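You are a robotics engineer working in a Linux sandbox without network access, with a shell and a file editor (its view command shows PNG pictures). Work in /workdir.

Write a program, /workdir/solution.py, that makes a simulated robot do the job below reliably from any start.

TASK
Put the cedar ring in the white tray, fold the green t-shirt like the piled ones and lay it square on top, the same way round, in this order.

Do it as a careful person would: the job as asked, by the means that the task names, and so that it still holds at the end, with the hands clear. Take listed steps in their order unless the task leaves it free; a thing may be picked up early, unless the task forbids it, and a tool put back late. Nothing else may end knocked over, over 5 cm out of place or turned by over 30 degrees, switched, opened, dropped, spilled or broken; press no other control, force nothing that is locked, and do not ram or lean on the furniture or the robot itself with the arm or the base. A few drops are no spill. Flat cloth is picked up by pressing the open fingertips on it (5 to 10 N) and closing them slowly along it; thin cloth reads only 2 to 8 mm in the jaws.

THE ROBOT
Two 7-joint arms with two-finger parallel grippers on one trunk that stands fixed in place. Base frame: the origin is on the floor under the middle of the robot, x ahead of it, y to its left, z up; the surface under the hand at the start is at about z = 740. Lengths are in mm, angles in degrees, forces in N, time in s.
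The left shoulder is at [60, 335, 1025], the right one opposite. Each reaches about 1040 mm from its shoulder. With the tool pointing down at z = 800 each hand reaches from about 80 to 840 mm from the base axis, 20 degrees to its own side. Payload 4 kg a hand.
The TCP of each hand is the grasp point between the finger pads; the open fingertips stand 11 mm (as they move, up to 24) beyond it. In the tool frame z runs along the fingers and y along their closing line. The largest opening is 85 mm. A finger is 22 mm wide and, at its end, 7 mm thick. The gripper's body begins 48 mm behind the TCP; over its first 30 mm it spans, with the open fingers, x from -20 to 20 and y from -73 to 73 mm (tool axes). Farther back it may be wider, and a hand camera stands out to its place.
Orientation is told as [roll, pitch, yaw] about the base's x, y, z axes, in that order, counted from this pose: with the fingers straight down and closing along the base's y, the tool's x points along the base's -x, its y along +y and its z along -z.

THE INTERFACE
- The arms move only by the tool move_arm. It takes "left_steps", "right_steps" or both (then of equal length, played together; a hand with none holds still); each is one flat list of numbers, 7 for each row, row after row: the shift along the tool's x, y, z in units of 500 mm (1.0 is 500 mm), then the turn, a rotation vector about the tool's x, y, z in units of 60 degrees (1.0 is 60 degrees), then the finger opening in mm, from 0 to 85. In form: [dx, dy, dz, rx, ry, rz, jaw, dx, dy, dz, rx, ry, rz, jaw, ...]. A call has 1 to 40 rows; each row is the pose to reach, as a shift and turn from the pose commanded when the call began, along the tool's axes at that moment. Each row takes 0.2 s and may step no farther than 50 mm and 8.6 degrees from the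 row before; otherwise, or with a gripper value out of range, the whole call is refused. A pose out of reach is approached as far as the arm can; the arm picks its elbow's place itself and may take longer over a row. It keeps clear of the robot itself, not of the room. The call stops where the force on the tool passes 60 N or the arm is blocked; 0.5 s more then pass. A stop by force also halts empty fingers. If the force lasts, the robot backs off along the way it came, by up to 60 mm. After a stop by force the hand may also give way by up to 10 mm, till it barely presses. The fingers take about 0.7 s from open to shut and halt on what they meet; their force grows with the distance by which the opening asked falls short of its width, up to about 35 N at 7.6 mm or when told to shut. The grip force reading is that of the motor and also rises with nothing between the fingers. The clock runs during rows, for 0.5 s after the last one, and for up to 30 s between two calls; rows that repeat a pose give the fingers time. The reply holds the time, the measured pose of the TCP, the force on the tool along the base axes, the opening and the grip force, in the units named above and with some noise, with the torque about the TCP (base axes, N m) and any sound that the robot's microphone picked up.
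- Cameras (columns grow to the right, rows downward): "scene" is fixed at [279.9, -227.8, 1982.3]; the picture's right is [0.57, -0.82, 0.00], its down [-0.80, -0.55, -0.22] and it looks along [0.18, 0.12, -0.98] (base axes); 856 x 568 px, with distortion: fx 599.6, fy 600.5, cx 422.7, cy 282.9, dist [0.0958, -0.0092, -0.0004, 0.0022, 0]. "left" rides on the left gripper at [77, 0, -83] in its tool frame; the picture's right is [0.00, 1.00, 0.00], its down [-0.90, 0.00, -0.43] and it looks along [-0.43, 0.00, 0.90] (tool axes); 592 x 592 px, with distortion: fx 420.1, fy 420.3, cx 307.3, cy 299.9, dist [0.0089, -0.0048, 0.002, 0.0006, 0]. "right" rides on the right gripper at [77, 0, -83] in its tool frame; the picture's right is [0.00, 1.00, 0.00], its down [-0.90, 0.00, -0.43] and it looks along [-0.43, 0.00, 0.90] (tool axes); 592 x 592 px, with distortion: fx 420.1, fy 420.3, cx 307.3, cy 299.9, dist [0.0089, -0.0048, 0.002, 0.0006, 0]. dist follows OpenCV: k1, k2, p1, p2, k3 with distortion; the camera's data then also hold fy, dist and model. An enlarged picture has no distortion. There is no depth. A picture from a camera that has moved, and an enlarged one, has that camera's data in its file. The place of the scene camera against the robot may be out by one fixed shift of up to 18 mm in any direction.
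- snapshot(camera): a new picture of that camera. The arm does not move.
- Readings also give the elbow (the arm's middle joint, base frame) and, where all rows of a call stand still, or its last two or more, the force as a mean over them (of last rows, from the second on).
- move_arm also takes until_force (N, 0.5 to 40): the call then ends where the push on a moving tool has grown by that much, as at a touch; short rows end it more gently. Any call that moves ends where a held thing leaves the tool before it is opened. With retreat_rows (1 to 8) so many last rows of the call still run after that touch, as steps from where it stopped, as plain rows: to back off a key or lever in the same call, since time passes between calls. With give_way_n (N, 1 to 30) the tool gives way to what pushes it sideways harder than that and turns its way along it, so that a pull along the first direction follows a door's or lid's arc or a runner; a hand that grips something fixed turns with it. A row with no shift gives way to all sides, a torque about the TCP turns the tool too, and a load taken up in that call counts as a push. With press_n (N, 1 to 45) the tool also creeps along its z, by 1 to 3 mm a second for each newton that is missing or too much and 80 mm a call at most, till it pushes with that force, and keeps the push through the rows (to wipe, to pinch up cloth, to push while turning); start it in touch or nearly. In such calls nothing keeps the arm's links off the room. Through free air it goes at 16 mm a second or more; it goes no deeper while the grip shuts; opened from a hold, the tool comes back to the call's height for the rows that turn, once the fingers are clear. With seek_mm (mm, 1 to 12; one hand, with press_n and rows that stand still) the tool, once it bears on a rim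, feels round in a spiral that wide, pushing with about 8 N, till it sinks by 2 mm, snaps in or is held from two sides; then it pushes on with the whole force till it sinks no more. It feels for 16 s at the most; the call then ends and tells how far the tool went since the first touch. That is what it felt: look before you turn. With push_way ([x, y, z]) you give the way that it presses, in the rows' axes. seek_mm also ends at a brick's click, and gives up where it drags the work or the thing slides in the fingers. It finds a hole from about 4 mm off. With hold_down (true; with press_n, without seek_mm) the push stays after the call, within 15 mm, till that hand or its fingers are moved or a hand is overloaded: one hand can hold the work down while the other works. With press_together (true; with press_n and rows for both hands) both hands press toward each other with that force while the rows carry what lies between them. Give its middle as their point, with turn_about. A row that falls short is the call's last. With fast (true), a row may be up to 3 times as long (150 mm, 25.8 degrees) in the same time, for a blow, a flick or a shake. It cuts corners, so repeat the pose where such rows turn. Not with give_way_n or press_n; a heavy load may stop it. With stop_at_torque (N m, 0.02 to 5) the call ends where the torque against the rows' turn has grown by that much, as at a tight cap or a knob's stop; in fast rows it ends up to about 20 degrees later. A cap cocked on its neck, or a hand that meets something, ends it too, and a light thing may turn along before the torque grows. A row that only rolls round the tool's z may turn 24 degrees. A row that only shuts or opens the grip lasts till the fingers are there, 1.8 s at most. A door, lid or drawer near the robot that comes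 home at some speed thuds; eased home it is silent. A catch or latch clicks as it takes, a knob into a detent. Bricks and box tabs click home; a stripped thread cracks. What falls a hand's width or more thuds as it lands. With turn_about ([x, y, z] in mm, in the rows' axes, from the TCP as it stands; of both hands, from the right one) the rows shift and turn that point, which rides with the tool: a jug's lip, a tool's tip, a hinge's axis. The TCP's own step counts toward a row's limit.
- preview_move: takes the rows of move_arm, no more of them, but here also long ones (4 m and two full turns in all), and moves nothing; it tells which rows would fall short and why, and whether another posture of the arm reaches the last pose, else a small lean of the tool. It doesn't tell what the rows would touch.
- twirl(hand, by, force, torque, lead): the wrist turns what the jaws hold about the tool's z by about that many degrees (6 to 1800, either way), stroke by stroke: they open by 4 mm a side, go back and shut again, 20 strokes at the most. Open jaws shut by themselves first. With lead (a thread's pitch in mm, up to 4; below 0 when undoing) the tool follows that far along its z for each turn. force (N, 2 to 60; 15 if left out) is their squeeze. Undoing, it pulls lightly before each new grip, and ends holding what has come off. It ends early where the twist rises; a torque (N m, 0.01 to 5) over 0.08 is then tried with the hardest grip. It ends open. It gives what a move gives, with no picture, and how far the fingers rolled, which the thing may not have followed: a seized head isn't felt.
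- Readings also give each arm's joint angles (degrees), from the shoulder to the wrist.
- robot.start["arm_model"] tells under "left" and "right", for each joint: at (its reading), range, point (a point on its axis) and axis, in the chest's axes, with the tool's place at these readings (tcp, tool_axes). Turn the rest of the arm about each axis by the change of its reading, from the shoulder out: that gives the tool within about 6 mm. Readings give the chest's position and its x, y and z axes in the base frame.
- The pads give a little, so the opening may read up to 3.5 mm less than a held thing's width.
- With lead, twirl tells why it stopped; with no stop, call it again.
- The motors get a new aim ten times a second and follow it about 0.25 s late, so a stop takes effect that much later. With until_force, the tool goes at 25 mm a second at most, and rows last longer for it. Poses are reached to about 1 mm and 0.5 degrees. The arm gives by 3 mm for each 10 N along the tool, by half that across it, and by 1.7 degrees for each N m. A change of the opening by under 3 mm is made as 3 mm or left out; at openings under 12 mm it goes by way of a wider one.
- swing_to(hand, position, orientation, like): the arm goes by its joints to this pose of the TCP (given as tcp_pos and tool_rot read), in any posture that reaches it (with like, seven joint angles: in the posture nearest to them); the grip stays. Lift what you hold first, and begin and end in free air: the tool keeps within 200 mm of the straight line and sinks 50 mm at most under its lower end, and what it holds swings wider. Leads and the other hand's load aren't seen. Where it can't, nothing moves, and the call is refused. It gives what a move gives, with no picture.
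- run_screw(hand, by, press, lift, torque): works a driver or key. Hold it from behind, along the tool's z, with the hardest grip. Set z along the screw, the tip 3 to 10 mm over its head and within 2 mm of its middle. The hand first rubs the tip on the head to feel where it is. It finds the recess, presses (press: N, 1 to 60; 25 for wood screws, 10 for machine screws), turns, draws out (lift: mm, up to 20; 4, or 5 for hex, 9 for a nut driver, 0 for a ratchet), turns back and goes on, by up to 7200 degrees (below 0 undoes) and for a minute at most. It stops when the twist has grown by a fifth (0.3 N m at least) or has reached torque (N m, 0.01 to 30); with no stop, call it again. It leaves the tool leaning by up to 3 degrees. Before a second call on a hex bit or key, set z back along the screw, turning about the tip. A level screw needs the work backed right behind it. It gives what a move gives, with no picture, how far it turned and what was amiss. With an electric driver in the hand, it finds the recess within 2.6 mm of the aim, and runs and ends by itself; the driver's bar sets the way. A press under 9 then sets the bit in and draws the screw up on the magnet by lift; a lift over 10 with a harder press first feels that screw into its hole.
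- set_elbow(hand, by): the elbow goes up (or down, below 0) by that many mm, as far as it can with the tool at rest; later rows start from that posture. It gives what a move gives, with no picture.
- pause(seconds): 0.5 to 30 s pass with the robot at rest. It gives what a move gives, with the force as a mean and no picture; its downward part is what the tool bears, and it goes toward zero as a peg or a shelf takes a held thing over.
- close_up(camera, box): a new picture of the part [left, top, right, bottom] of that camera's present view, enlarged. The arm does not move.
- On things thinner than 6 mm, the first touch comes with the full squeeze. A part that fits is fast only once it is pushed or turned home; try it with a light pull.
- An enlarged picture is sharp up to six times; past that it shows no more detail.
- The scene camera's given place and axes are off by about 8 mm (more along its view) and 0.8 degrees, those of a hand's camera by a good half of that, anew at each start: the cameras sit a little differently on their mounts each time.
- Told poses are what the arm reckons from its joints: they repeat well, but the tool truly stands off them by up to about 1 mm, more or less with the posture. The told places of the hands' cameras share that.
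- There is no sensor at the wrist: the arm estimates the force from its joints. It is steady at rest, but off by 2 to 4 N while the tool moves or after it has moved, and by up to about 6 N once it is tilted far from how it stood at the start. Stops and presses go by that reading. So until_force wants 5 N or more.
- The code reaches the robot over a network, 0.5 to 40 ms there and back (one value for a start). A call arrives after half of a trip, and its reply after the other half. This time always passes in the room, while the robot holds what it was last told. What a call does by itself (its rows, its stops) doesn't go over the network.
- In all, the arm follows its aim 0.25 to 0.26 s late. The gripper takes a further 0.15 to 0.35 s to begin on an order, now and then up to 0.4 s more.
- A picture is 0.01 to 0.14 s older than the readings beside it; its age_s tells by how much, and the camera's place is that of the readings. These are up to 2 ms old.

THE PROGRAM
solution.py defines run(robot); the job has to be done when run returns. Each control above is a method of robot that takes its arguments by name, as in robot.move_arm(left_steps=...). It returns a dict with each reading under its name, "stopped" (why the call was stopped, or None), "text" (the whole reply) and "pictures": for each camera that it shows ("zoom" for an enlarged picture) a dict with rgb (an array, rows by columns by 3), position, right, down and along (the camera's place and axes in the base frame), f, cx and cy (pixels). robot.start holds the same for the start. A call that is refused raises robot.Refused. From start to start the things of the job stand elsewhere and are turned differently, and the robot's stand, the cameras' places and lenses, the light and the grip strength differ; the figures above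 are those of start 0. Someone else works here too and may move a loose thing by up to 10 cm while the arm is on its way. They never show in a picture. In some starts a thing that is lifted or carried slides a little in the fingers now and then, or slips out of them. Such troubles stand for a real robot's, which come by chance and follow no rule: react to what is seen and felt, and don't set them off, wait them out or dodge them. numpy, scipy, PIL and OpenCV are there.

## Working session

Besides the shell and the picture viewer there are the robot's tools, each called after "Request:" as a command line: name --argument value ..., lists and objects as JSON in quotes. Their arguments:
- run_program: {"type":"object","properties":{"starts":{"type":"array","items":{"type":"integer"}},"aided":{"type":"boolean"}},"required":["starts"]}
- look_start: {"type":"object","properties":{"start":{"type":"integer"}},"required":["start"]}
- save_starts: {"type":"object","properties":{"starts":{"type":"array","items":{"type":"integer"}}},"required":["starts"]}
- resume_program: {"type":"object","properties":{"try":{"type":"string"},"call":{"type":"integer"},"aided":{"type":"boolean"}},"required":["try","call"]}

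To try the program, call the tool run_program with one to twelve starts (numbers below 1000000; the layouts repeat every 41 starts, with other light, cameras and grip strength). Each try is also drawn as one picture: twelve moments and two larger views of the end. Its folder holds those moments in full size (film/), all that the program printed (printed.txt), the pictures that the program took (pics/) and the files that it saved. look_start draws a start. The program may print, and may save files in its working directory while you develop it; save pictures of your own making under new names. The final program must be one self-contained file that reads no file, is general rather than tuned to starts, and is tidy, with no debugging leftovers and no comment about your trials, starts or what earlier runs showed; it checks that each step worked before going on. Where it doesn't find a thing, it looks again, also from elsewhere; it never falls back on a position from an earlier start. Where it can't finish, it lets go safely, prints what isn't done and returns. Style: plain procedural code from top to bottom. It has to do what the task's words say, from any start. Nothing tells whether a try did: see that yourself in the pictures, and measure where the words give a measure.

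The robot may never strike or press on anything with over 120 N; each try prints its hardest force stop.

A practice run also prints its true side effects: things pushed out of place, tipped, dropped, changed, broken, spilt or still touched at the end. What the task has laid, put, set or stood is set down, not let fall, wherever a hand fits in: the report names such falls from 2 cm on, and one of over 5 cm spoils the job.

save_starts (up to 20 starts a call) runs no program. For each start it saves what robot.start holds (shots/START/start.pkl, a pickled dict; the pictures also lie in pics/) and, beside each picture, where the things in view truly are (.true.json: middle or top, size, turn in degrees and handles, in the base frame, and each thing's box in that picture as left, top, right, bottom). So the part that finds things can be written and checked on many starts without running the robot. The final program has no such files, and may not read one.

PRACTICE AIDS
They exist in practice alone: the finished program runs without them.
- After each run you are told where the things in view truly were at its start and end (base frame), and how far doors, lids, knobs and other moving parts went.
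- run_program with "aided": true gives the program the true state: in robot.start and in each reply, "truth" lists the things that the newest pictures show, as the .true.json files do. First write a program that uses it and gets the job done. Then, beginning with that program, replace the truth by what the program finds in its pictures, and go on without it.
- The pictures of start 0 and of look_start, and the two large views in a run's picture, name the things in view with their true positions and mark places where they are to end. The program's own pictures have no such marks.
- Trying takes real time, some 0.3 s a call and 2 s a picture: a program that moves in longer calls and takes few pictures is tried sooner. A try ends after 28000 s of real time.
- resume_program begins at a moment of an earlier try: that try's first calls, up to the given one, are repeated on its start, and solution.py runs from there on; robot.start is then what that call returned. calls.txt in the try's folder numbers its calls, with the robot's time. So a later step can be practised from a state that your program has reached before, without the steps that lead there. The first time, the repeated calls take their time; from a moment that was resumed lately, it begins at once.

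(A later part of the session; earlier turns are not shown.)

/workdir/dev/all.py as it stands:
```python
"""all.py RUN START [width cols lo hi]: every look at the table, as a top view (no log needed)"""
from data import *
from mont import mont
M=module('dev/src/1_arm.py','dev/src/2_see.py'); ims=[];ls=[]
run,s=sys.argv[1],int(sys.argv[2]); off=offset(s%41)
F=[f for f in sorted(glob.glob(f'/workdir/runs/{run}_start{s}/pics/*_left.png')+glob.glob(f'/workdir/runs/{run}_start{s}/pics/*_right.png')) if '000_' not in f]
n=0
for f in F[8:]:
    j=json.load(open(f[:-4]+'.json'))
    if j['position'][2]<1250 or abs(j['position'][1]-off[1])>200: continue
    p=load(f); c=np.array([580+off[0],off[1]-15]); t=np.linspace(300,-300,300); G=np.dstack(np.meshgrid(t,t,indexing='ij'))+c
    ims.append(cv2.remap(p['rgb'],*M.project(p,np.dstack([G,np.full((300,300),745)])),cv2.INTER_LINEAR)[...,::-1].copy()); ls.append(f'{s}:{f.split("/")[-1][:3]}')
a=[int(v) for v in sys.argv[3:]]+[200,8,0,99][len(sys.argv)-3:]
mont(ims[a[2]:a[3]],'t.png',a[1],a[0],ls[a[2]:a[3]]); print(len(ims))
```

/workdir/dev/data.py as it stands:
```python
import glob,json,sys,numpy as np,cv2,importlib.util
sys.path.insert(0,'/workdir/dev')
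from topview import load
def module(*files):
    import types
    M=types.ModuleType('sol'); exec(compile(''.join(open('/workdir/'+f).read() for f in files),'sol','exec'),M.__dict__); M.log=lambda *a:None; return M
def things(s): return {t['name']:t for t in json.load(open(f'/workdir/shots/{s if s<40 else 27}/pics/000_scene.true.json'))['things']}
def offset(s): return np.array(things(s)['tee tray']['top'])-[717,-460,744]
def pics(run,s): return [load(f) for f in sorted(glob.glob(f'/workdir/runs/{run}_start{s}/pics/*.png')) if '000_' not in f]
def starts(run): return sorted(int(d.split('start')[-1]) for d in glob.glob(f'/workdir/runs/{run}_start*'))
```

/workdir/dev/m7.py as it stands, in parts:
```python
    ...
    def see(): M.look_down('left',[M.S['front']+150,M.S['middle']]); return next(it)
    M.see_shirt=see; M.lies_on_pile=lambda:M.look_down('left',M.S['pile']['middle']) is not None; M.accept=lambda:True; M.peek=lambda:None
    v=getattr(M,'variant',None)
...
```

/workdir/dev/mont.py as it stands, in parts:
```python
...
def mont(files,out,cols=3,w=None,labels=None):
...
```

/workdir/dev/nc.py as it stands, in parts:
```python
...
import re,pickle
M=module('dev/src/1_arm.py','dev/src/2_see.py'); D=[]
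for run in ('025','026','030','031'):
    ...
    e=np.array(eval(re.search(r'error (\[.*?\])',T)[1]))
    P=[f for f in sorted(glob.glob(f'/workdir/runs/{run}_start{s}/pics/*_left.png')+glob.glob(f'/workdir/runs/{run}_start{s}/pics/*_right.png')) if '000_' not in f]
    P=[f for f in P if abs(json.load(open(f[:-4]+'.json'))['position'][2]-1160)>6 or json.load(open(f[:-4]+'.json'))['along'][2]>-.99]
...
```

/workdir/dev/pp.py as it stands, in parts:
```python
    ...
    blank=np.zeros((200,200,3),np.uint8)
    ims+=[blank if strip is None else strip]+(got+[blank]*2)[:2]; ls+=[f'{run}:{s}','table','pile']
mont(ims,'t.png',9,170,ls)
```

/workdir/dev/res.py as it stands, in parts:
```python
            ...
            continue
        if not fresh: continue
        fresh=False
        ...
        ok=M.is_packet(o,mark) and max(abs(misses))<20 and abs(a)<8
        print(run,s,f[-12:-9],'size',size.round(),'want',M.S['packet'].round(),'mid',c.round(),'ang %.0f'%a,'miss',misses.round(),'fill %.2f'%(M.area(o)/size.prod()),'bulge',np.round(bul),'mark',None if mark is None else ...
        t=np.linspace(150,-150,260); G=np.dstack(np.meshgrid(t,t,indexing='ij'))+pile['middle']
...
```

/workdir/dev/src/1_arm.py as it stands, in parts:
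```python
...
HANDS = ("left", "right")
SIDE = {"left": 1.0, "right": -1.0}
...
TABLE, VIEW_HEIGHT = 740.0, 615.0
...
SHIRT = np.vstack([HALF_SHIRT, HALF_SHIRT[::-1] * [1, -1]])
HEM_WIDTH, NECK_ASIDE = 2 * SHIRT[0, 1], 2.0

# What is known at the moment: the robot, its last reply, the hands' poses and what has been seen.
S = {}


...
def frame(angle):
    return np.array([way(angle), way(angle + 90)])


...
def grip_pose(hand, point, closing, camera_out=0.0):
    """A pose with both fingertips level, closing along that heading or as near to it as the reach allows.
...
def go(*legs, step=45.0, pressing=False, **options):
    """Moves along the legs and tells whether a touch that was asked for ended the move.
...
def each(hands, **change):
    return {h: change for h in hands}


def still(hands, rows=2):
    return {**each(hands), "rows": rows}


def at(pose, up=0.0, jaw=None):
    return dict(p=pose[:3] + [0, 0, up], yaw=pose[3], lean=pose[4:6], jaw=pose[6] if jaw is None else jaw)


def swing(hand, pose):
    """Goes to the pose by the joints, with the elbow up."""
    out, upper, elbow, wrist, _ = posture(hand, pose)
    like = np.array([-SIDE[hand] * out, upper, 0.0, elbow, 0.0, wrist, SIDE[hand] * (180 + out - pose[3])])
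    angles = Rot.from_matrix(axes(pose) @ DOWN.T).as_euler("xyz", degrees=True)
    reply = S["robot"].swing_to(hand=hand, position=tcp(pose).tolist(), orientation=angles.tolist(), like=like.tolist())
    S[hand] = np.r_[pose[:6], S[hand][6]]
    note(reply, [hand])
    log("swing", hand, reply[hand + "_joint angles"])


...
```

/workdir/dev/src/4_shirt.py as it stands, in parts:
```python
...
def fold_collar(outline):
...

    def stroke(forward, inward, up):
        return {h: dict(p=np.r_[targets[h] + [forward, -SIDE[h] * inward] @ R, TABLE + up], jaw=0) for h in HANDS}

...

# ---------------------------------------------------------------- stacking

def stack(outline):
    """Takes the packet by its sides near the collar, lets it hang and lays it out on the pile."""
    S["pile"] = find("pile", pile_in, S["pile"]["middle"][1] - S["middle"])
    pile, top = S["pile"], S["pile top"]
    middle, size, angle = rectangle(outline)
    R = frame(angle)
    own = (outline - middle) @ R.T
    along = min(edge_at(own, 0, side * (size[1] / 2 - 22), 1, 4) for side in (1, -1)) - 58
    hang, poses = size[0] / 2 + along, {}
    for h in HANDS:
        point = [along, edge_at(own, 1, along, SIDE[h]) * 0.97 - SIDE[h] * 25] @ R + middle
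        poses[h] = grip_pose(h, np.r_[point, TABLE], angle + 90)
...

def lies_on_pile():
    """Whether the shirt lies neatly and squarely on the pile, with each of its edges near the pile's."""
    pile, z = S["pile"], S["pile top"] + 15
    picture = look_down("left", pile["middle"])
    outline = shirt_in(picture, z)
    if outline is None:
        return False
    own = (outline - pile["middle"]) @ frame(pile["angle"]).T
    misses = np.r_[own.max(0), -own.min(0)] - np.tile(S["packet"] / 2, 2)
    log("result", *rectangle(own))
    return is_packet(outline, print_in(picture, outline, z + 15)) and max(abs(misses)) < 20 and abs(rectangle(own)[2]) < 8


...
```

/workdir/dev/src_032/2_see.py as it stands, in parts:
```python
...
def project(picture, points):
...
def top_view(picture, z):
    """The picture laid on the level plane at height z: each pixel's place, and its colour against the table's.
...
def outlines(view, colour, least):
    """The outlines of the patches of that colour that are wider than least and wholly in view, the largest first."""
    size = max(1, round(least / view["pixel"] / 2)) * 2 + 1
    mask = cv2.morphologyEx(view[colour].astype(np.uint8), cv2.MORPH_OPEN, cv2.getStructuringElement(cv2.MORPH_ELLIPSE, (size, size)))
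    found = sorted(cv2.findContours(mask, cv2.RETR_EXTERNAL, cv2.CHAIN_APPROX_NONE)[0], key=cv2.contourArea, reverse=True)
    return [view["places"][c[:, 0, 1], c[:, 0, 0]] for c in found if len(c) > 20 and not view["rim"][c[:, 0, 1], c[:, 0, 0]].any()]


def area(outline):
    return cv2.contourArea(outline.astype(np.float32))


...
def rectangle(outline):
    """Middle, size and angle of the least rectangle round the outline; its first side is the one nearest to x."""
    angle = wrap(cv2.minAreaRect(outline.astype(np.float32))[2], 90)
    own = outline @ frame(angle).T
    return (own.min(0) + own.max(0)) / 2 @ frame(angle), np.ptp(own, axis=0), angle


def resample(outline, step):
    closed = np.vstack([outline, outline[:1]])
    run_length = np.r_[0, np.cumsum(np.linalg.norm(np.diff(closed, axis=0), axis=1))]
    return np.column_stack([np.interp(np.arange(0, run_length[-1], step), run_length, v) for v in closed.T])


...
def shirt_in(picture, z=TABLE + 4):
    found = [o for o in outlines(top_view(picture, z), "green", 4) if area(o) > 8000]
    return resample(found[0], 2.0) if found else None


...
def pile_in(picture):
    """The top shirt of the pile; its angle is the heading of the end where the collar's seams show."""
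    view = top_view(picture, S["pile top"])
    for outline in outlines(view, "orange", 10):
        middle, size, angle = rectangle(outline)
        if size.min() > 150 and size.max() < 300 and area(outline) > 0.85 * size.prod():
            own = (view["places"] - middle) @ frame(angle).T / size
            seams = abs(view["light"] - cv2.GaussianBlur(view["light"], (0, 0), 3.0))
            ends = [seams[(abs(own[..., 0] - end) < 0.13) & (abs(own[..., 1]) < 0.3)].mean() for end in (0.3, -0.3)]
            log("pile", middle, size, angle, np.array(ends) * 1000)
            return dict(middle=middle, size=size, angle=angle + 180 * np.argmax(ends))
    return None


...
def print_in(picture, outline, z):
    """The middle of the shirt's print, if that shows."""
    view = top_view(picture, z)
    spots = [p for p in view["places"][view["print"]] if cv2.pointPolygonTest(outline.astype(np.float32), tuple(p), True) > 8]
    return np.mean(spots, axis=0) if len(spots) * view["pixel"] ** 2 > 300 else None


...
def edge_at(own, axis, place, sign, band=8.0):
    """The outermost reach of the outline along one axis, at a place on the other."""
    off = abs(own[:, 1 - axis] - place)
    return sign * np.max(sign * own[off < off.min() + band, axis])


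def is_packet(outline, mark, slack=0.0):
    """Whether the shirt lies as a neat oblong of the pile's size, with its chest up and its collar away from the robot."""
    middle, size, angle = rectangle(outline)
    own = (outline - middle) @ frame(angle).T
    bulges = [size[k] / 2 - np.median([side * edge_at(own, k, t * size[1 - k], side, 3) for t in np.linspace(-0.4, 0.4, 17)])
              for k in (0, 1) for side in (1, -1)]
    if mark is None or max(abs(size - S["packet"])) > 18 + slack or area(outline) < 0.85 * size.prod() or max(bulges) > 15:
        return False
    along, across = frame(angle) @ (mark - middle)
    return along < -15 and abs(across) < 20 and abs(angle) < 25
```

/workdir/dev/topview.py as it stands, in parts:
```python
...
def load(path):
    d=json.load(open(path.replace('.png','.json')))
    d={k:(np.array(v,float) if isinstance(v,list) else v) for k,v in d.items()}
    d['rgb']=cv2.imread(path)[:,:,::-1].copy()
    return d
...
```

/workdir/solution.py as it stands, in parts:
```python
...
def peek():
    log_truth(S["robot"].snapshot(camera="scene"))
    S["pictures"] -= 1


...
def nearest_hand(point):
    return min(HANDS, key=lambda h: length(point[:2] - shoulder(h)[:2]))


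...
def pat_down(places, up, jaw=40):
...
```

```bash
cd /workdir/dev; for s in 13 6 7 9 2 3 4 8; do echo -n "$s: "; grep -E " tee |after|ok" ../runs/035_start$s/log.txt | tail -7 | sed 's/.*top \([0-9.]*\).*/\1/; s/^\[[^]]*\] //' | tr '\n' ' '; grep result ../runs/035_start$s/log.txt | sed 's/.*result//' | tr '\n' ';'; grep "pat |" ../runs/035_start$s/log.txt | sed 's/.*F \[[^,]*,[^,]*, \([^]]*\)\].*/\1/' | sort -n | sed -n '1p;$p' | tr '\n' ' '; echo; done; for s in 23 14 11 0; do echo == $s; grep -E "seen|trouble|result" ../runs/035_start$s/log.txt | cut -c1-150; python all.py 035 $s 190 8 -8 99 >/dev/null; cp t.png t_$s.png; done;  python -c "
import cv2,numpy as np
cv2.imwrite('t.png',np.vstack([cv2.imread(f't_{s}.png') for s in (23,14,11,0)]))"; rm t_*.png
```

```text
13: 822.0 after ring+middle 813.0 ok True after collar 813.0 ok True  [-2.8, -7.2] [227.2, 178.9] -1.2; [-2.8, -7.9] [230.2, 182.0] -0.1; [-3.0, -8.0] [230.9, 182.1] 0.1;6.4 11.1 
6: 828.0 after ring+middle 820.0 ok True after collar 820.0 ok True  [-3.0, 1.5] [220.6, 172.9] -1.8; [-2.2, 4.1] [226.0, 173.1] -1.3; [-2.9, 4.2] [226.3, 173.8] -0.8;-0.1 10.8 
7: 824.0 after ring+middle 811.0 ok True after collar 811.0 ok True  [3.8, -0.5] [223.4, 178.7] 0.0; [3.0, 1.5] [229.2, 180.2] 0.0; [3.0, 0.8] [228.9, 179.9] 0.1;1.0 9.1 
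9: 827.0 after middle+ring 814.0 ok True after edges 813.0 ok True  [-2.4, 7.9] [232.1, 184.5] -1.9; [-3.9, 10.0] [235.8, 189.4] 0.7; [-2.6, 8.3] [236.3, 191.7] -0.4;4.7 12.1 
2: 824.0 after middle+ring 814.0 ok True after edges 811.0 ok True  [-0.1, -0.4] [219.6, 178.0] -1.1; [1.8, -0.0] [227.9, 181.1] 0.1; [1.9, -0.3] [227.7, 183.5] 0.6;1.9 10.7 
3: 825.0 after middle+ring 811.0 ok True after edges 810.0 ok True  [1.7, -1.3] [217.6, 180.3] -0.9; [-1.6, -3.0] [221.9, 183.2] -0.9; [-1.6, -3.0] [222.4, 183.4] -0.3;5.0 9.7 
4: 831.0 after ring hard 825.0 ok True after middle 822.0 ok True  [-2.2, 1.6] [229.1, 178.5] 0.0; [-3.3, 2.9] [230.0, 180.2] 0.5; [-3.8, 3.7] [233.3, 179.3] 1.0;12.7 15.2 
8: 824.0 after ring hard 812.0 ok True after middle 812.0 ok True  [7.8, 0.6] [225.3, 182.0] -2.8; [8.1, -0.5] [230.7, 182.9] -3.3; [8.0, -0.5] [232.0, 182.9] -3.3;11.0 14.4 
== 23
[ 95.1  145] seen: misfit 18.3 [831.2, 46.9] 166.8 mark None wide [] size [238.6, 171.7] setbacks 0
[121.5  383] seen: misfit 20.1 [789.7, -64.4] 154.9 mark [576.3, 85.5] wide [1, -1] size [165.8, 416.0] setbacks 0
[148.8  632] seen: misfit 16.3 [882.7, 79.0] 187.4 mark [764.2, 138.2] wide [1, -1] size [376.4, 461.9] setbacks 0
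[174.5  791] seen: misfit 6.5 [850.5, 31.0] 180.5 mark None wide [1, -1] size [424.3, 442.2] setbacks 0
[196.2  899] seen: misfit 5.8 [855.8, 23.7] 179.8 mark None wide [-1] size [441.3, 295.8] setbacks 0
[215.7 1023] seen: misfit 6.5 [858.2, 29.5] 179.8 mark None wide [] size [446.3, 175.3] setbacks 0
[242.1 1235] seen: misfit 15.7 [981.9, 27.2] 180.5 mark [733.3, 39.7] wide [] size [238.0, 179.3] setbacks 0
[276.7 1553] seen: misfit 19.4 [757.7, -77.9] 154.2 mark [590.8, -112.9] wide [1] size [185.0, 316.3] setbacks 0
[300.3 1801] trouble the shirt does not come out neat
== 14
[ 98.6  150] seen: misfit 18.5 [826.3, -61.3] 166.3 mark None wide [] size [163.6, 241.6] setbacks 0
[120.7  364] seen: misfit 18.9 [807.0, -171.0] 156.6 mark [581.0, -27.5] wide [1, -1] size [181.7, 416.8] setbacks 0
[146.6  719] seen: misfit 18.3 [1005.0, -23.6] 172.1 mark None wide [1, -1] size [253.0, 429.8] setbacks 0
[175.6  994] seen: misfit 20.4 [1044.2, -67.5] 169.8 mark None wide [1, -1] size [219.0, 487.6] setbacks 0
[206.1 1221] seen: misfit 11.2 [825.5, 11.8] 183.2 mark None wide [1, -1] size [410.3, 444.8] setbacks 0
[236.0 1417] seen: misfit 8.8 [837.7, -5.2] 180.8 mark None wide [1, -1] size [423.5, 395.8] setbacks 0
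[260.9 1616] seen: misfit 7.1 [844.0, -8.1] 182.1 mark None wide [-1] size [433.8, 288.7] setbacks 0
[284.4 1833] seen: misfit 7.8 [849.8, -8.0] 181.1 mark None wide [] size [435.0, 176.8] setbacks 0
[305.5 2066] trouble the shirt does not come out neat
== 11
[ 98.7  163] seen: misfit 18.3 [726.3, -0.3] 167.1 mark None wide [] size [237.3, 171.8] setbacks 0
[130.3  454] seen: misfit 20.0 [682.6, -112.9] 154.2 mark [481.5, 35.9] wide [1, -1] size [167.8, 418.5] setbacks 0
[154.1  646] seen: misfit 17.7 [785.4, -26.8] 181.5 mark [658.7, 42.9] wide [1, -1] size [332.1, 491.0] setbacks 0
[184.7  838] seen: misfit 10.1 [737.8, -1.4] 181.6 mark None wide [1, -1] size [421.7, 376.1] setbacks 0
[192.8  893] trouble the cloth is not in the fingers
[199.6  928] seen: misfit 10.2 [741.8, -10.3] 180.6 mark None wide [1, -1] size [426.4, 371.7] setbacks 1
[215.8 1035] seen: misfit 8.1 [746.9, -13.7] 182.3 mark None wide [-1] size [430.6, 287.1] setbacks 0
[237.5 1191] seen: misfit 4.6 [748.1, -12.5] 182.1 mark None wide [] size [440.4, 185.0] setbacks 0
[261.2 1394] seen: misfit 14.3 [865.8, -7.9] 181.9 mark [610.2, -5.0] wide [] size [236.0, 190.4] setbacks 0
[292.7 1690] trouble the shirt does not come out neat
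== 0
[ 95.8  158] seen: misfit 18.7 [770.2, -112.0] 165.4 mark None wide [] size [164.6, 241.5] setbacks 0
[114.6  332] seen: misfit 20.3 [738.9, -186.0] 165.0 mark [489.9, -77.9] wide [1, -1] size [173.3, 420.9] setbacks 0
[136.7  519] seen: misfit 16.0 [838.0, -87.9] 187.5 mark [706.0, -38.3] wide [1, -1] size [402.8, 480.6] setbacks 0
[160.7  681] seen: misfit 5.0 [794.1, -16.7] 180.1 mark None wide [1, -1] size [429.6, 486.6] setbacks 0
[178.6  789] seen: misfit 4.0 [795.6, -16.9] 180.2 mark None wide [-1] size [447.4, 338.5] setbacks 0
[197.9  906] seen: misfit 4.8 [800.2, -10.8] 180.6 mark None wide [] size [448.9, 178.8] setbacks 0
[221.8 1131] seen: misfit 14.9 [909.0, -4.4] 182.5 mark [646.9, -9.2] wide [] size [229.0, 183.2] setbacks 0
[257.5 1389] seen: misfit 18.1 [683.4, 202.6] 221.1 mark [543.0, 169.1] wide [1] size [181.9, 305.2] setbacks 0
[278.9 1578] trouble the shirt does not come out neat
```

View /workdir/dev/t.png

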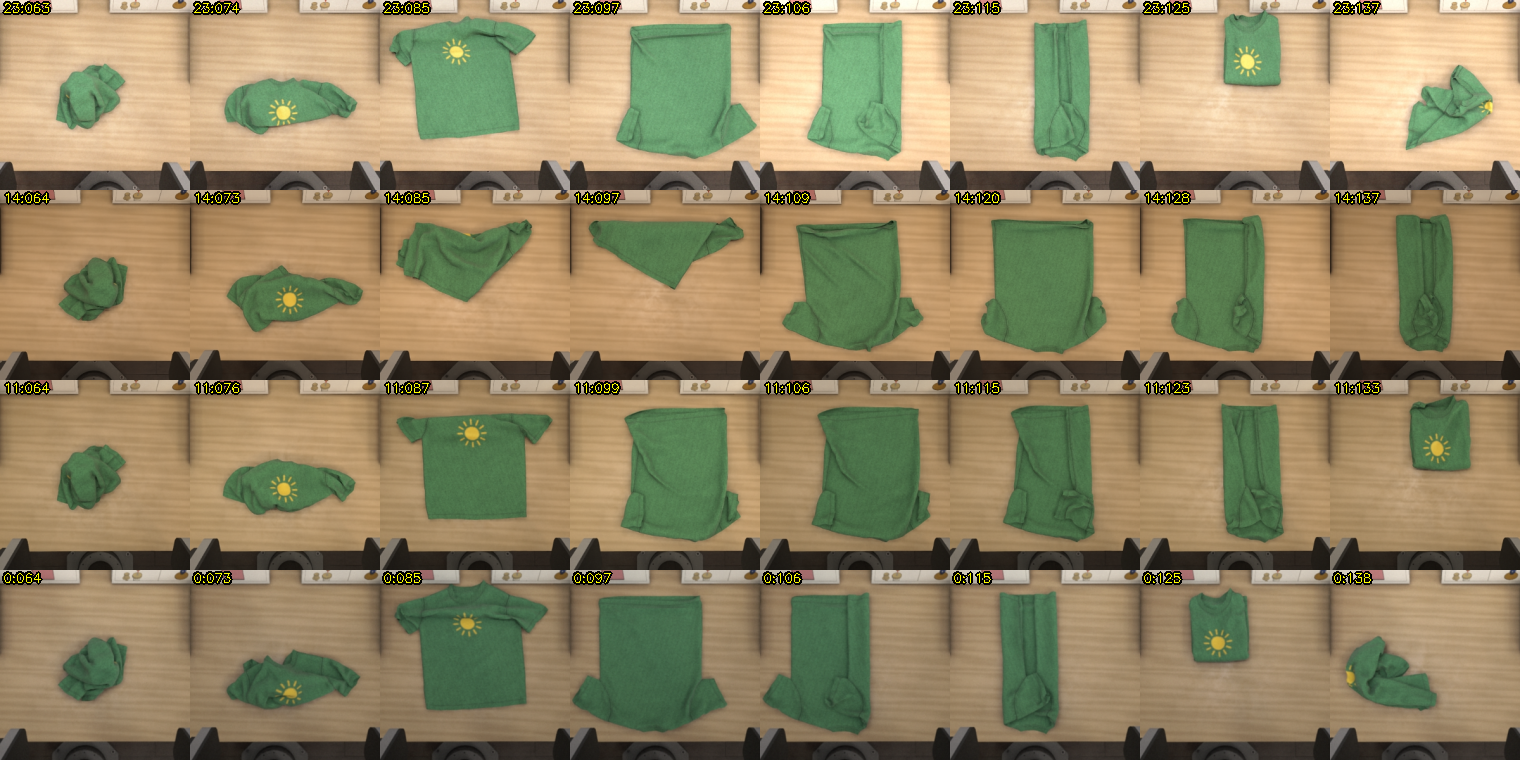

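```bash
cd /workdir/dev; cat > tp.py <<'E'
"""tp.py RUNS: packets on the table with the program's measures; draws the rejected ones"""
from data import *
from mont import mont
M=module('dev/src/1_arm.py','dev/src/2_see.py'); ims=[];ls=[]
for run in sys.argv[1].split(','):
  for s in starts(run):
    M.S.clear(); off=offset(s%41); M.S['pile top']=782
    F=[f for f in sorted(glob.glob(f'/workdir/runs/{run}_start{s}/pics/*_left.png')) if '000_' not in f]
    p=load(F[0]); p['camera']='left'; M.top_view(p,744)
    for f in F[4:]:
        j=json.load(open(f[:-4]+'.json'))
        if j['position'][2]<1250: continue
        if j['position'][1]-off[1]>350:
            if int(f.split('/')[-1][:3])<75:
                p=load(f); p['camera']='left'; q=M.pile_in(p)
                if q: M.S['packet']=q['size']+[12,10]
            continue
        if int(f.split('/')[-1][:3])<105: continue
        p=load(f); p['camera']='left'; o=M.shirt_in(p)
        if o is None: continue
        mid,sz,an=M.rectangle(o)
        if sz.max()>275: continue
        mark=M.print_in(p,o,744); ow=(o-mid)@M.frame(an).T
        bul=[sz[k]/2-np.median([sd*M.edge_at(ow,k,t*sz[1-k],sd,3) for t in np.linspace(-.4,.4,17)]) for k in (0,1) for sd in (1,-1)]
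        ok=M.is_packet(o,mark,4)
        print(run,s,f[-12:-9],sz.round(),'want',M.S['packet'].round(),'ang %.0f'%an,'fill %.2f'%(M.area(o)/sz.prod()),'bulge',np.round(bul),'mark',None if mark is None else (M.frame(an)@(mark-mid)).round(),'' if ok else 'REJECT')
        if not ok:
            t=np.linspace(150,-150,300); G=np.dstack(np.meshgrid(t,t,indexing='ij'))+mid
            ims.append(cv2.remap(p['rgb'],*M.project(p,np.dstack([G,np.full((300,300),745)])),cv2.INTER_CUBIC)[...,::-1].copy()); ls.append(f'{run}:{s}')
if ims: mont(ims,'t.png',5,300,ls)
E
python tp.py 033,034,035
```

```text
033 200 134 [225. 187.] want [220. 183.] ang 2 fill 0.89 bulge [13.  2.  2.  5.] mark [-54.   4.] 
033 201 124 [223. 181.] want [223. 184.] ang -4 fill 0.91 bulge [10.  2.  2.  3.] mark [-46.  12.] 
033 202 138 [228. 177.] want [225. 184.] ang 4 fill 0.89 bulge [13.  1.  2.  1.] mark [-40.   1.] 
033 203 123 [229. 182.] want [221. 184.] ang 2 fill 0.90 bulge [12.  3.  4.  2.] mark [-48.   2.] 
033 204 127 [226. 182.] want [221. 182.] ang -3 fill 0.88 bulge [13.  1.  4.  2.] mark [-42.   4.] 
033 205 149 [223. 175.] want [221. 184.] ang -1 fill 0.91 bulge [7. 1. 1. 2.] mark [-44.   3.] 
033 206 126 [224. 176.] want [221. 183.] ang 1 fill 0.90 bulge [11.  3.  1.  1.] mark [-42.   4.] 
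033 207 127 [220. 189.] want [227. 187.] ang 8 fill 0.90 bulge [12.  2.  2.  2.] mark [-37.   8.] 
033 208 140 [222. 183.] want [223. 185.] ang 4 fill 0.91 bulge [13.  2.  2.  2.] mark [-50.  -1.] 
033 209 131 [215. 176.] want [220. 181.] ang 2 fill 0.92 bulge [4. 2. 3. 2.] mark [-41.   6.] 
033 210 126 [236. 184.] want [225. 187.] ang -1 fill 0.91 bulge [12.  1.  3.  1.] mark [-51.  13.] 
033 211 125 [223. 184.] want [223. 184.] ang -8 fill 0.91 bulge [10.  3.  1.  1.] mark [-43.   8.] 
034 0 127 [228. 187.] want [225. 186.] ang -7 fill 0.87 bulge [15.  3.  3.  1.] mark [-37.   4.] 
034 2 129 [225. 182.] want [223. 184.] ang 0 fill 0.91 bulge [10.  2.  5. -0.] mark [-41.   5.] 
034 3 134 [228. 184.] want [222. 184.] ang 0 fill 0.91 bulge [7. 2. 2. 2.] mark [-28.  -1.] 
034 6 126 [231. 186.] want [222. 184.] ang -9 fill 0.89 bulge [12.  2.  2.  3.] mark [-34.  15.] 
034 7 127 [222. 191.] want [223. 185.] ang 2 fill 0.91 bulge [11.  3.  1.  2.] mark [-47.  -2.] 
034 8 137 [221. 176.] want [221. 182.] ang 0 fill 0.91 bulge [10.  2.  3.  2.] mark [-48.   3.] 
034 9 125 [230. 183.] want [227. 188.] ang -2 fill 0.91 bulge [4. 2. 1. 3.] mark [-37.   8.] 
034 11 127 [234. 187.] want [225. 186.] ang 3 fill 0.90 bulge [9. 2. 2. 2.] mark [-41.  10.] 
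034 13 125 [222. 187.] want [224. 186.] ang 0 fill 0.91 bulge [9. 3. 0. 3.] mark [-48.   1.] 
034 14 126 [221. 185.] want [224. 185.] ang -5 fill 0.88 bulge [13.  2.  3.  2.] mark [-45.  -5.] 
034 23 129 [228. 189.] want [226. 187.] ang 3 fill 0.87 bulge [15.  2.  2.  4.] mark [-40.  12.] REJECT
035 0 125 [229. 183.] want [224. 186.] ang 3 fill 0.89 bulge [15.  2.  1.  1.] mark [-54.   8.] REJECT
035 2 128 [220. 178.] want [221. 183.] ang -6 fill 0.91 bulge [8. 2. 2. 3.] mark [-40.   2.] 
035 3 129 [218. 182.] want [222. 184.] ang -1 fill 0.92 bulge [14.  1.  2.  3.] mark [-44.   7.] 
035 4 147 [233. 182.] want [221. 184.] ang 1 fill 0.89 bulge [13.  3.  1.  3.] mark [-40.  15.] 
035 6 125 [225. 181.] want [222. 184.] ang -4 fill 0.93 bulge [3. 1. 2. 1.] mark [-41.  10.] 
035 7 128 [226. 185.] want [223. 184.] ang -7 fill 0.91 bulge [9. 2. 2. 2.] mark [-39.   7.] 
035 8 126 [222. 186.] want [221. 183.] ang 1 fill 0.93 bulge [4. 1. 4. 2.] mark [-34.   8.] 
035 9 124 [230. 195.] want [226. 188.] ang -1 fill 0.89 bulge [7. 1. 2. 6.] mark [-34.  10.] 
035 11 133 [236. 190.] want [224. 186.] ang 0 fill 0.88 bulge [16.  2.  2.  3.] mark [-48.  10.] REJECT
035 13 125 [236. 181.] want [225. 186.] ang 2 fill 0.91 bulge [12.  2.  1.  1.] mark [-44.  -1.] 
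035 23 125 [238. 179.] want [226. 186.] ang 0 fill 0.89 bulge [16.  2.  2.  3.] mark [-43.  14.] REJECT
```

View /workdir/dev/t.png

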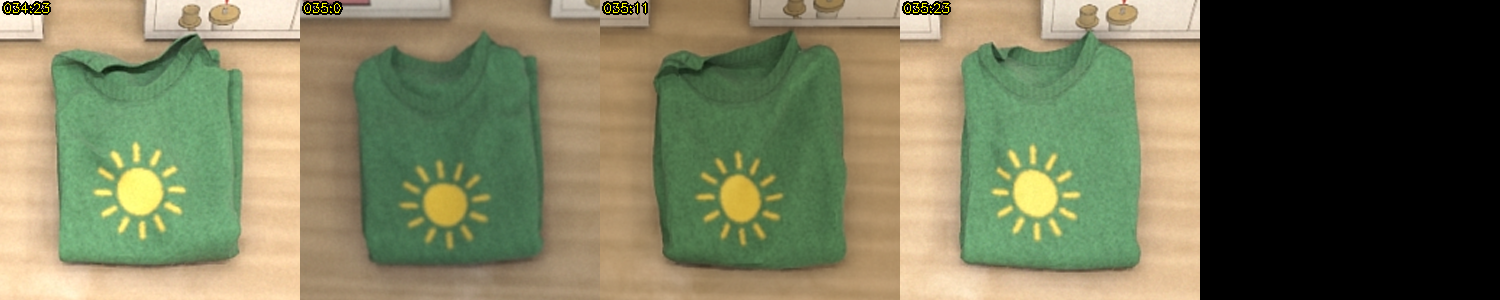

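```bash
cd /workdir/dev && sed 's/        if not fresh: continue/        if pile is None or p["position"][2]<1300: continue/' res.py > res_all.py && python res_all.py 035 13,6,7,9,2,3,4,8 250 6 | cut -c1-170; python - <<'E'
from data import *
M=module('dev/src/1_arm.py','dev/src/2_see.py')
for s in (13,6,7,9,2):
    M.S.clear(); off=offset(s)
    F=[f for f in sorted(glob.glob(f'/workdir/runs/035_start{s}/pics/*_left.png')) if '000_' not in f]
    p=load(F[0]); p['camera']='left'; M.top_view(p,744)
    for f in F[10:16]:
        p=load(f); p['camera']='left'
        if p['position'][1]-off[1]<350 or p['position'][2]<1300: continue
        o=M.resample(M.outlines(M.top_view(p,778),'orange',4)[0],2.); mid,sz,an=M.rectangle(o); ow=(o-mid)@M.frame(an).T
        print(s,sz.round(),round(M.area(o)/sz.prod(),2),np.round([sz[k]/2-np.median([sd*M.edge_at(ow,k,t*sz[1-k],sd,3) for t in np.linspace(-.4,.4,17)]) for k in (0,1) for sd in (1,-1)])); break
E
```

```text
035 13 137 size [227. 179.] want [225. 186.] mid [-3. -7.] ang -1 miss [-3. -8.  3.  5.] fill 0.91 bulge [10.  3.  2.  1.] mark [-42.  -2.] OK
035 13 170 size [230. 182.] want [225. 186.] mid [-3. -8.] ang -0 miss [ -1. -10.   5.   6.] fill 0.92 bulge [9. 2. 1. 4.] mark [-43.  -0.] OK
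035 13 180 size [231. 182.] want [225. 186.] mid [-3. -8.] ang 0 miss [ -0. -10.   6.   6.] fill 0.91 bulge [9. 3. 1. 3.] mark [-43.  -0.] OK
035 6 139 size [221. 173.] want [222. 183.] mid [-3.  2.] ang -2 miss [-3. -1.  3. -9.] fill 0.91 bulge [4. 1. 3. 6.] mark [-44.   8.] OK
035 6 171 size [226. 173.] want [222. 183.] mid [-2.  4.] ang -1 miss [ 0.  0.  5. -8.] fill 0.92 bulge [6. 1. 1. 3.] mark [-45.   7.] OK
035 6 182 size [226. 174.] want [222. 183.] mid [-3.  4.] ang -1 miss [-0. -0.  5. -8.] fill 0.92 bulge [5. 2. 1. 3.] mark [-45.   8.] OK
035 7 140 size [224. 179.] want [223. 184.] mid [ 4. -1.] ang 0 miss [ 4. -3. -4. -2.] fill 0.92 bulge [ 6. -0. -0.  1.] mark [-48.   7.] OK
035 7 173 size [229. 180.] want [223. 184.] mid [3. 1.] ang 0 miss [ 6. -0.  0. -3.] fill 0.92 bulge [6. 1. 0. 4.] mark [-49.   7.] OK
035 7 183 size [229. 180.] want [223. 184.] mid [3. 1.] ang 0 miss [ 6. -1.  0. -3.] fill 0.92 bulge [6. 1. 0. 4.] mark [-49.   7.] OK
035 9 136 size [232. 185.] want [226. 188.] mid [-2.  8.] ang -2 miss [ -1.   9.   6. -10.] fill 0.90 bulge [10.  1.  3.  3.] mark [-42.   6.] OK
035 9 169 size [236. 189.] want [226. 188.] mid [-4. 10.] ang 1 miss [ 2. 11.  8. -9.] fill 0.91 bulge [8. 2. 1. 2.] mark [-40.   6.] OK
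035 9 191 size [236. 192.] want [226. 188.] mid [-3.  8.] ang -0 miss [ 2. 11.  8. -6.] fill 0.90 bulge [9. 2. 1. 3.] mark [-41.   7.] OK
035 2 141 size [219. 178.] want [221. 183.] mid [-0. -0.] ang -1 miss [-1. -1. -1. -3.] fill 0.92 bulge [7. 1. 2. 3.] mark [-46.  -3.] OK
035 2 174 size [228. 181.] want [221. 183.] mid [2. 0.] ang 0 miss [ 5. -1.  1. -1.] fill 0.91 bulge [10.  2.  3.  2.] mark [-48.  -2.] OK
035 2 197 size [227. 183.] want [221. 183.] mid [ 2. -0.] ang 1 miss [4. 0. 1. 1.] fill 0.91 bulge [10.  1.  2.  2.] mark [-48.  -1.] OK
035 3 142 size [218. 180.] want [222. 184.] mid [ 2. -1.] ang -1 miss [-1. -2. -3. -1.] fill 0.89 bulge [8. 1. 7. 3.] mark [-47.   5.] OK
035 3 176 size [222. 183.] want [222. 184.] mid [-2. -3.] ang -1 miss [-2. -2.  2.  2.] fill 0.91 bulge [5. 1. 1. 4.] mark [-47.   7.] OK
035 3 198 size [223. 183.] want [222. 184.] mid [-2. -3.] ang -0 miss [-1. -3.  2.  2.] fill 0.91 bulge [7. 2. 1. 3.] mark [-48.   8.] OK
035 4 160 size [229. 178.] want [221. 184.] mid [-2.  2.] ang 0 miss [ 2. -1.  6. -4.] fill 0.88 bulge [10.  2.  4.  4.] mark [-40.  10.] OK
035 4 173 size [230. 180.] want [221. 184.] mid [-3.  3.] ang 1 miss [ 1.  2.  8. -5.] fill 0.88 bulge [9. 2. 3. 4.] mark [-41.  10.] OK
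035 4 188 size [233. 179.] want [221. 184.] mid [-4.  4.] ang 1 miss [ 3.  3. 10. -6.] fill 0.88 bulge [11.  3.  4.  5.] mark [-41.   9.] OK
035 8 138 size [225. 182.] want [221. 184.] mid [8. 1.] ang -3 miss [12.  4. -4. -2.] fill 0.88 bulge [7. 1. 7. 2.] mark [-41.   6.] OK
035 8 165 size [230. 183.] want [221. 184.] mid [ 8. -0.] ang -3 miss [15.  5. -1. -1.] fill 0.91 bulge [5. 1. 3. 2.] mark [-42.   6.] OK
035 8 180 size [232. 183.] want [221. 184.] mid [ 8. -0.] ang -3 miss [16.  5. -1. -1.] fill 0.91 bulge [6. 1. 3. 2.] mark [-42.   6.] OK
```

View /workdir/dev/t.png

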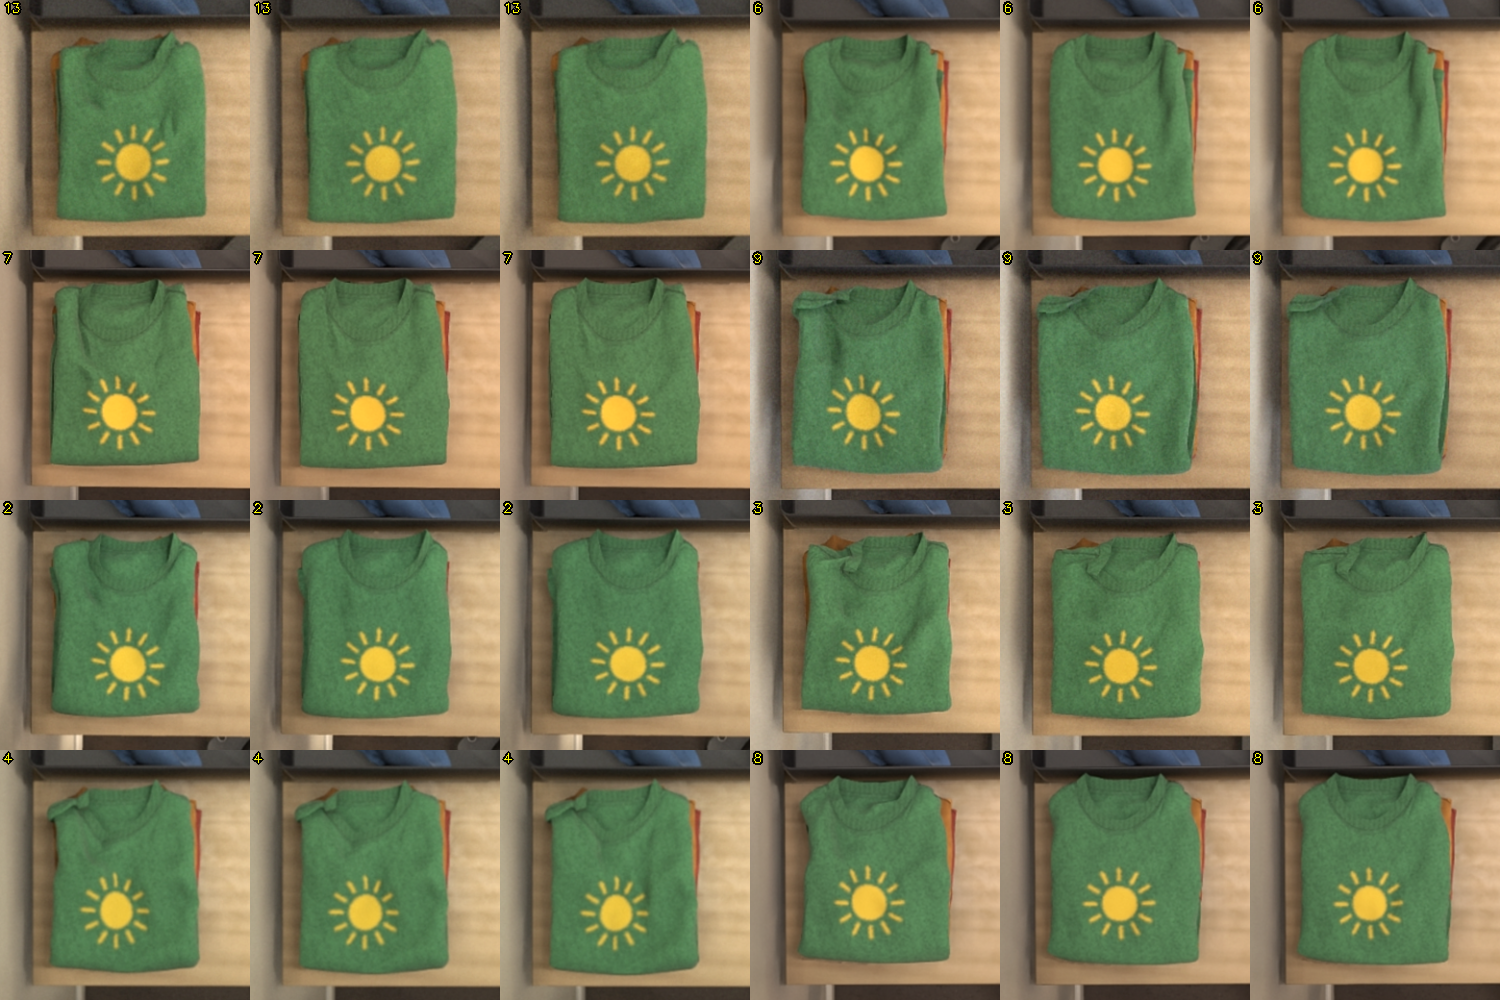

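```bash
cd /workdir/dev && cat > sh.py <<'E'
"""sh.py RUN:starts ...: collar end of the first packet on the table"""
from data import *
from mont import mont
M=module('dev/src/1_arm.py','dev/src/2_see.py'); ims=[];ls=[]
for arg in sys.argv[1:]:
  run,_,st=arg.partition(':')
  for s in (map(int,st.split(',')) if st else starts(run)):
    M.S.clear(); off=offset(s%41)
    F=[f for f in sorted(glob.glob(f'/workdir/runs/{run}_start{s}/pics/*_left.png')) if '000_' not in f]
    p=load(F[0]); p['camera']='left'; M.top_view(p,744)
    for f in F[4:]:
        j=json.load(open(f[:-4]+'.json'))
        if j['position'][2]<1250 or j['position'][1]-off[1]>350 or int(f.split('/')[-1][:3])<105: continue
        p=load(f); p['camera']='left'; o=M.shirt_in(p)
        if o is None: continue
        mid,sz,an=M.rectangle(o)
        if sz.max()>275: continue
        G=np.dstack(np.meshgrid(np.linspace(135,15,120),np.linspace(120,-120,240),indexing='ij'))+mid
        im=cv2.remap(p['rgb'],*M.project(p,np.dstack([G,np.full((120,240),745)])),cv2.INTER_CUBIC)[...,::-1].astype(np.float32)
        ims.append(np.clip(im*135/np.median(im[60:,70:170,1]),0,255).astype(np.uint8)); ls.append(f'{run}:{s} L{sz[0]:.0f} edge {mid[0]+sz[0]/2-off[0]:.0f}'); break
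mont(ims,'t.png',6,250,ls)
E
python sh.py 032:2,3,11,4,8,0 030:13,23,6,7 034:13,6,7,14,9,2,3,11 035:13,6,7,9,2,3,4,8,0,11,23; grep -A3 "^A, B" ../runs/030_start13/solution.py | head -3; tail -3 ../runs/030_start13/solution.py | head -2
```

```text
A, B, C = {"in": 26, "z0": 34, "z1": 26}, {"in": 26, "z0": 27, "z1": 24}, {"in": 4, "z0": 31, "z1": 25}


    V.update(DEFAULT)
    V.update([A, B, C][{13: 0, 23: 0, 6: 0, 7: 0, 14: 1, 9: 1, 2: 1, 3: 1}.get(which(robot.start), 2)])
```

View /workdir/dev/t.png

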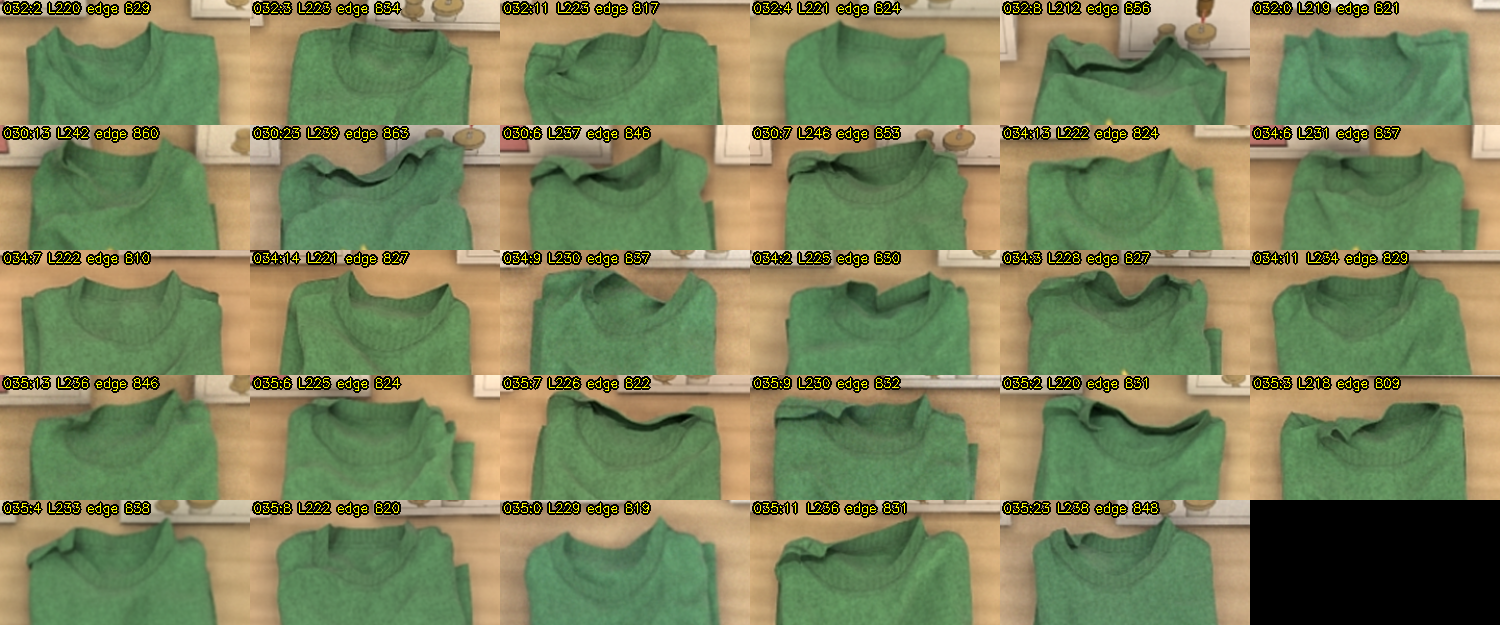

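```bash
cd /workdir && cp -r dev/src dev/src_033 && python - <<'E'
p='dev/src/4_shirt.py'; s=open(p).read()
old=s[s.index("    def stroke(forward, inward, up):"):s.index("# ---------------------------------------------------------------- stacking")]
new='''    def stroke(share, up):
        return {h: dict(p=np.r_[targets[h] + [share * STROKE[h] - 45, (share - 1) * SIDE[h] * 4] @ R, TABLE + up], jaw=0) for h in HANDS}

    go({**each(HANDS, jaw=26), "rows": 2}, {**each(HANDS, by=[0, 0, 45]), "step": 15})
    peek()
    go({**stroke(0, 60), "rows": 4}, stroke(0, 33), stroke(1, 27), stroke(1, 60), {**stroke(0.6, 160), "step": 45}, step=12)


'''
s=s.replace(old,new)
s=s.replace('''def lies_on_pile():
''','''def pat_down():
    """Presses the shirt on the pile flat with the fingertips, first along its middle, then round its sides."""
    pile, alongs = S["pile"], (-0.35, -0.125, 0.1, 0.31)
    hand = nearest_hand(pile["middle"])
    for share in [(u, 0) for u in alongs[2::-1]] + [(u, side * 0.325) for side in (1, -1) for u in alongs[::side]]:
        pose = grip_pose(hand, np.r_[pile["middle"] + share * S["packet"] @ frame(pile["angle"]), S["pile top"] + 3], 90)
        go({hand: dict(p=np.r_[S[hand][:2], max(S[hand][2], pose[2] + 52)])}, {hand: at(pose, 52, 40)},
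           {hand: at(pose, 16, 40), "step": 18}, {hand: at(pose, 0, 40), "step": 6}, still([hand]), step=28, pressing=True)
    go({hand: dict(by=[0, 0, 150])}, step=28)


def lies_on_pile(slack=0.0):
''')
s=s.replace('z + 15)) and max(abs(misses)) < 20 and','z + 15), slack) and max(abs(misses)) < 20 + slack and')
s=s.replace('''                stack(outline)
''','''                stack(outline)
                if lies_on_pile(4):
                    pat_down()
''')
open(p,'w').write(s)
p='dev/src/2_see.py'; s=open(p).read()
s=s.replace('''    if mark is None or max(abs(size - S["packet"])) > 18 + slack or area(outline) < 0.85 * size.prod() or max(bulges) > 15:
''','''    if mark is None or max(abs(size - S["packet"])) > 18 + slack or max(bulges) > 15 + slack or area(outline) < (0.85 - slack / 200) * size.prod():
''')
s=s.replace("def is_packet(outline, mark, slack=0.0):","def is_packet(outline, mark, slack):")
open(p,'w').write(s)
p='dev/src/1_arm.py'; s=open(p).read()
s=s.replace('''2 * SHIRT[0, 1], 2.0
''','''2 * SHIRT[0, 1], 2.0

# How far each hand strokes over its shoulder of the shirt after the last fold.
STROKE = {"left": 79.0, "right": 65.0}
''')
open(p,'w').write(s)
E
cat > dev/var.py <<'E'


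def accept():
    return True


def variant(robot):
    global MOST_STEPS
    MOST_STEPS = 12
E
python dev/final.py && python dev/lint.py; cd dev && sed -i "s/M.lies_on_pile=lambda:/M.lies_on_pile=lambda *a:/" m7.py && timeout 500 python m7.py 13 3 8 4 0 6 | tail -20; cp ../solution.py final_036.py; sed -n '/^def pat_down/,/^def fold_and_stack/p' ../solution.py
```

```text
1005 lines
13 [0. 0. 0.]
  time 304 111
3 [-100.  100.    0.]
  time 304 111
8 [ 50. 150.   0.]
  time 303 110
4 [-100.  150.    0.]
  time 305 111
0 [  0. -50.   0.]
  time 298 110
6 [-50. -50.   0.]
  time 303 111
def pat_down():
    """Presses the shirt on the pile flat with the fingertips, first along its middle, then round its sides."""
    pile, alongs = S["pile"], (-0.35, -0.125, 0.1, 0.31)
    hand = nearest_hand(pile["middle"])
    for share in [(u, 0) for u in alongs[2::-1]] + [(u, side * 0.325) for side in (1, -1) for u in alongs[::side]]:
        pose = grip_pose(hand, np.r_[pile["middle"] + share * S["packet"] @ frame(pile["angle"]), S["pile top"] + 3], 90)
        go({hand: dict(p=np.r_[S[hand][:2], max(S[hand][2], pose[2] + 52)])}, {hand: at(pose, 52, 40)},
           {hand: at(pose, 16, 40), "step": 18}, {hand: at(pose, 0, 40), "step": 6}, still([hand]), step=28, pressing=True)
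    go({hand: dict(by=[0, 0, 150])}, step=28)


def lies_on_pile(slack=0.0):
    """Whether the shirt lies neatly and squarely on the pile, with each of its edges near the pile's."""
    pile, z = S["pile"], S["pile top"] + 15
    picture = look_down("left", pile["middle"])
    outline = shirt_in(picture, z)
    if outline is None:
        return False
    own = (outline - pile["middle"]) @ frame(pile["angle"]).T
    misses = np.r_[own.max(0), -own.min(0)] - np.tile(S["packet"] / 2, 2)
    return is_packet(outline, print_in(picture, outline, z + 15), slack) and max(abs(misses)) < 20 + slack and abs(rectangle(own)[2]) < 8


def fold_and_stack():
```

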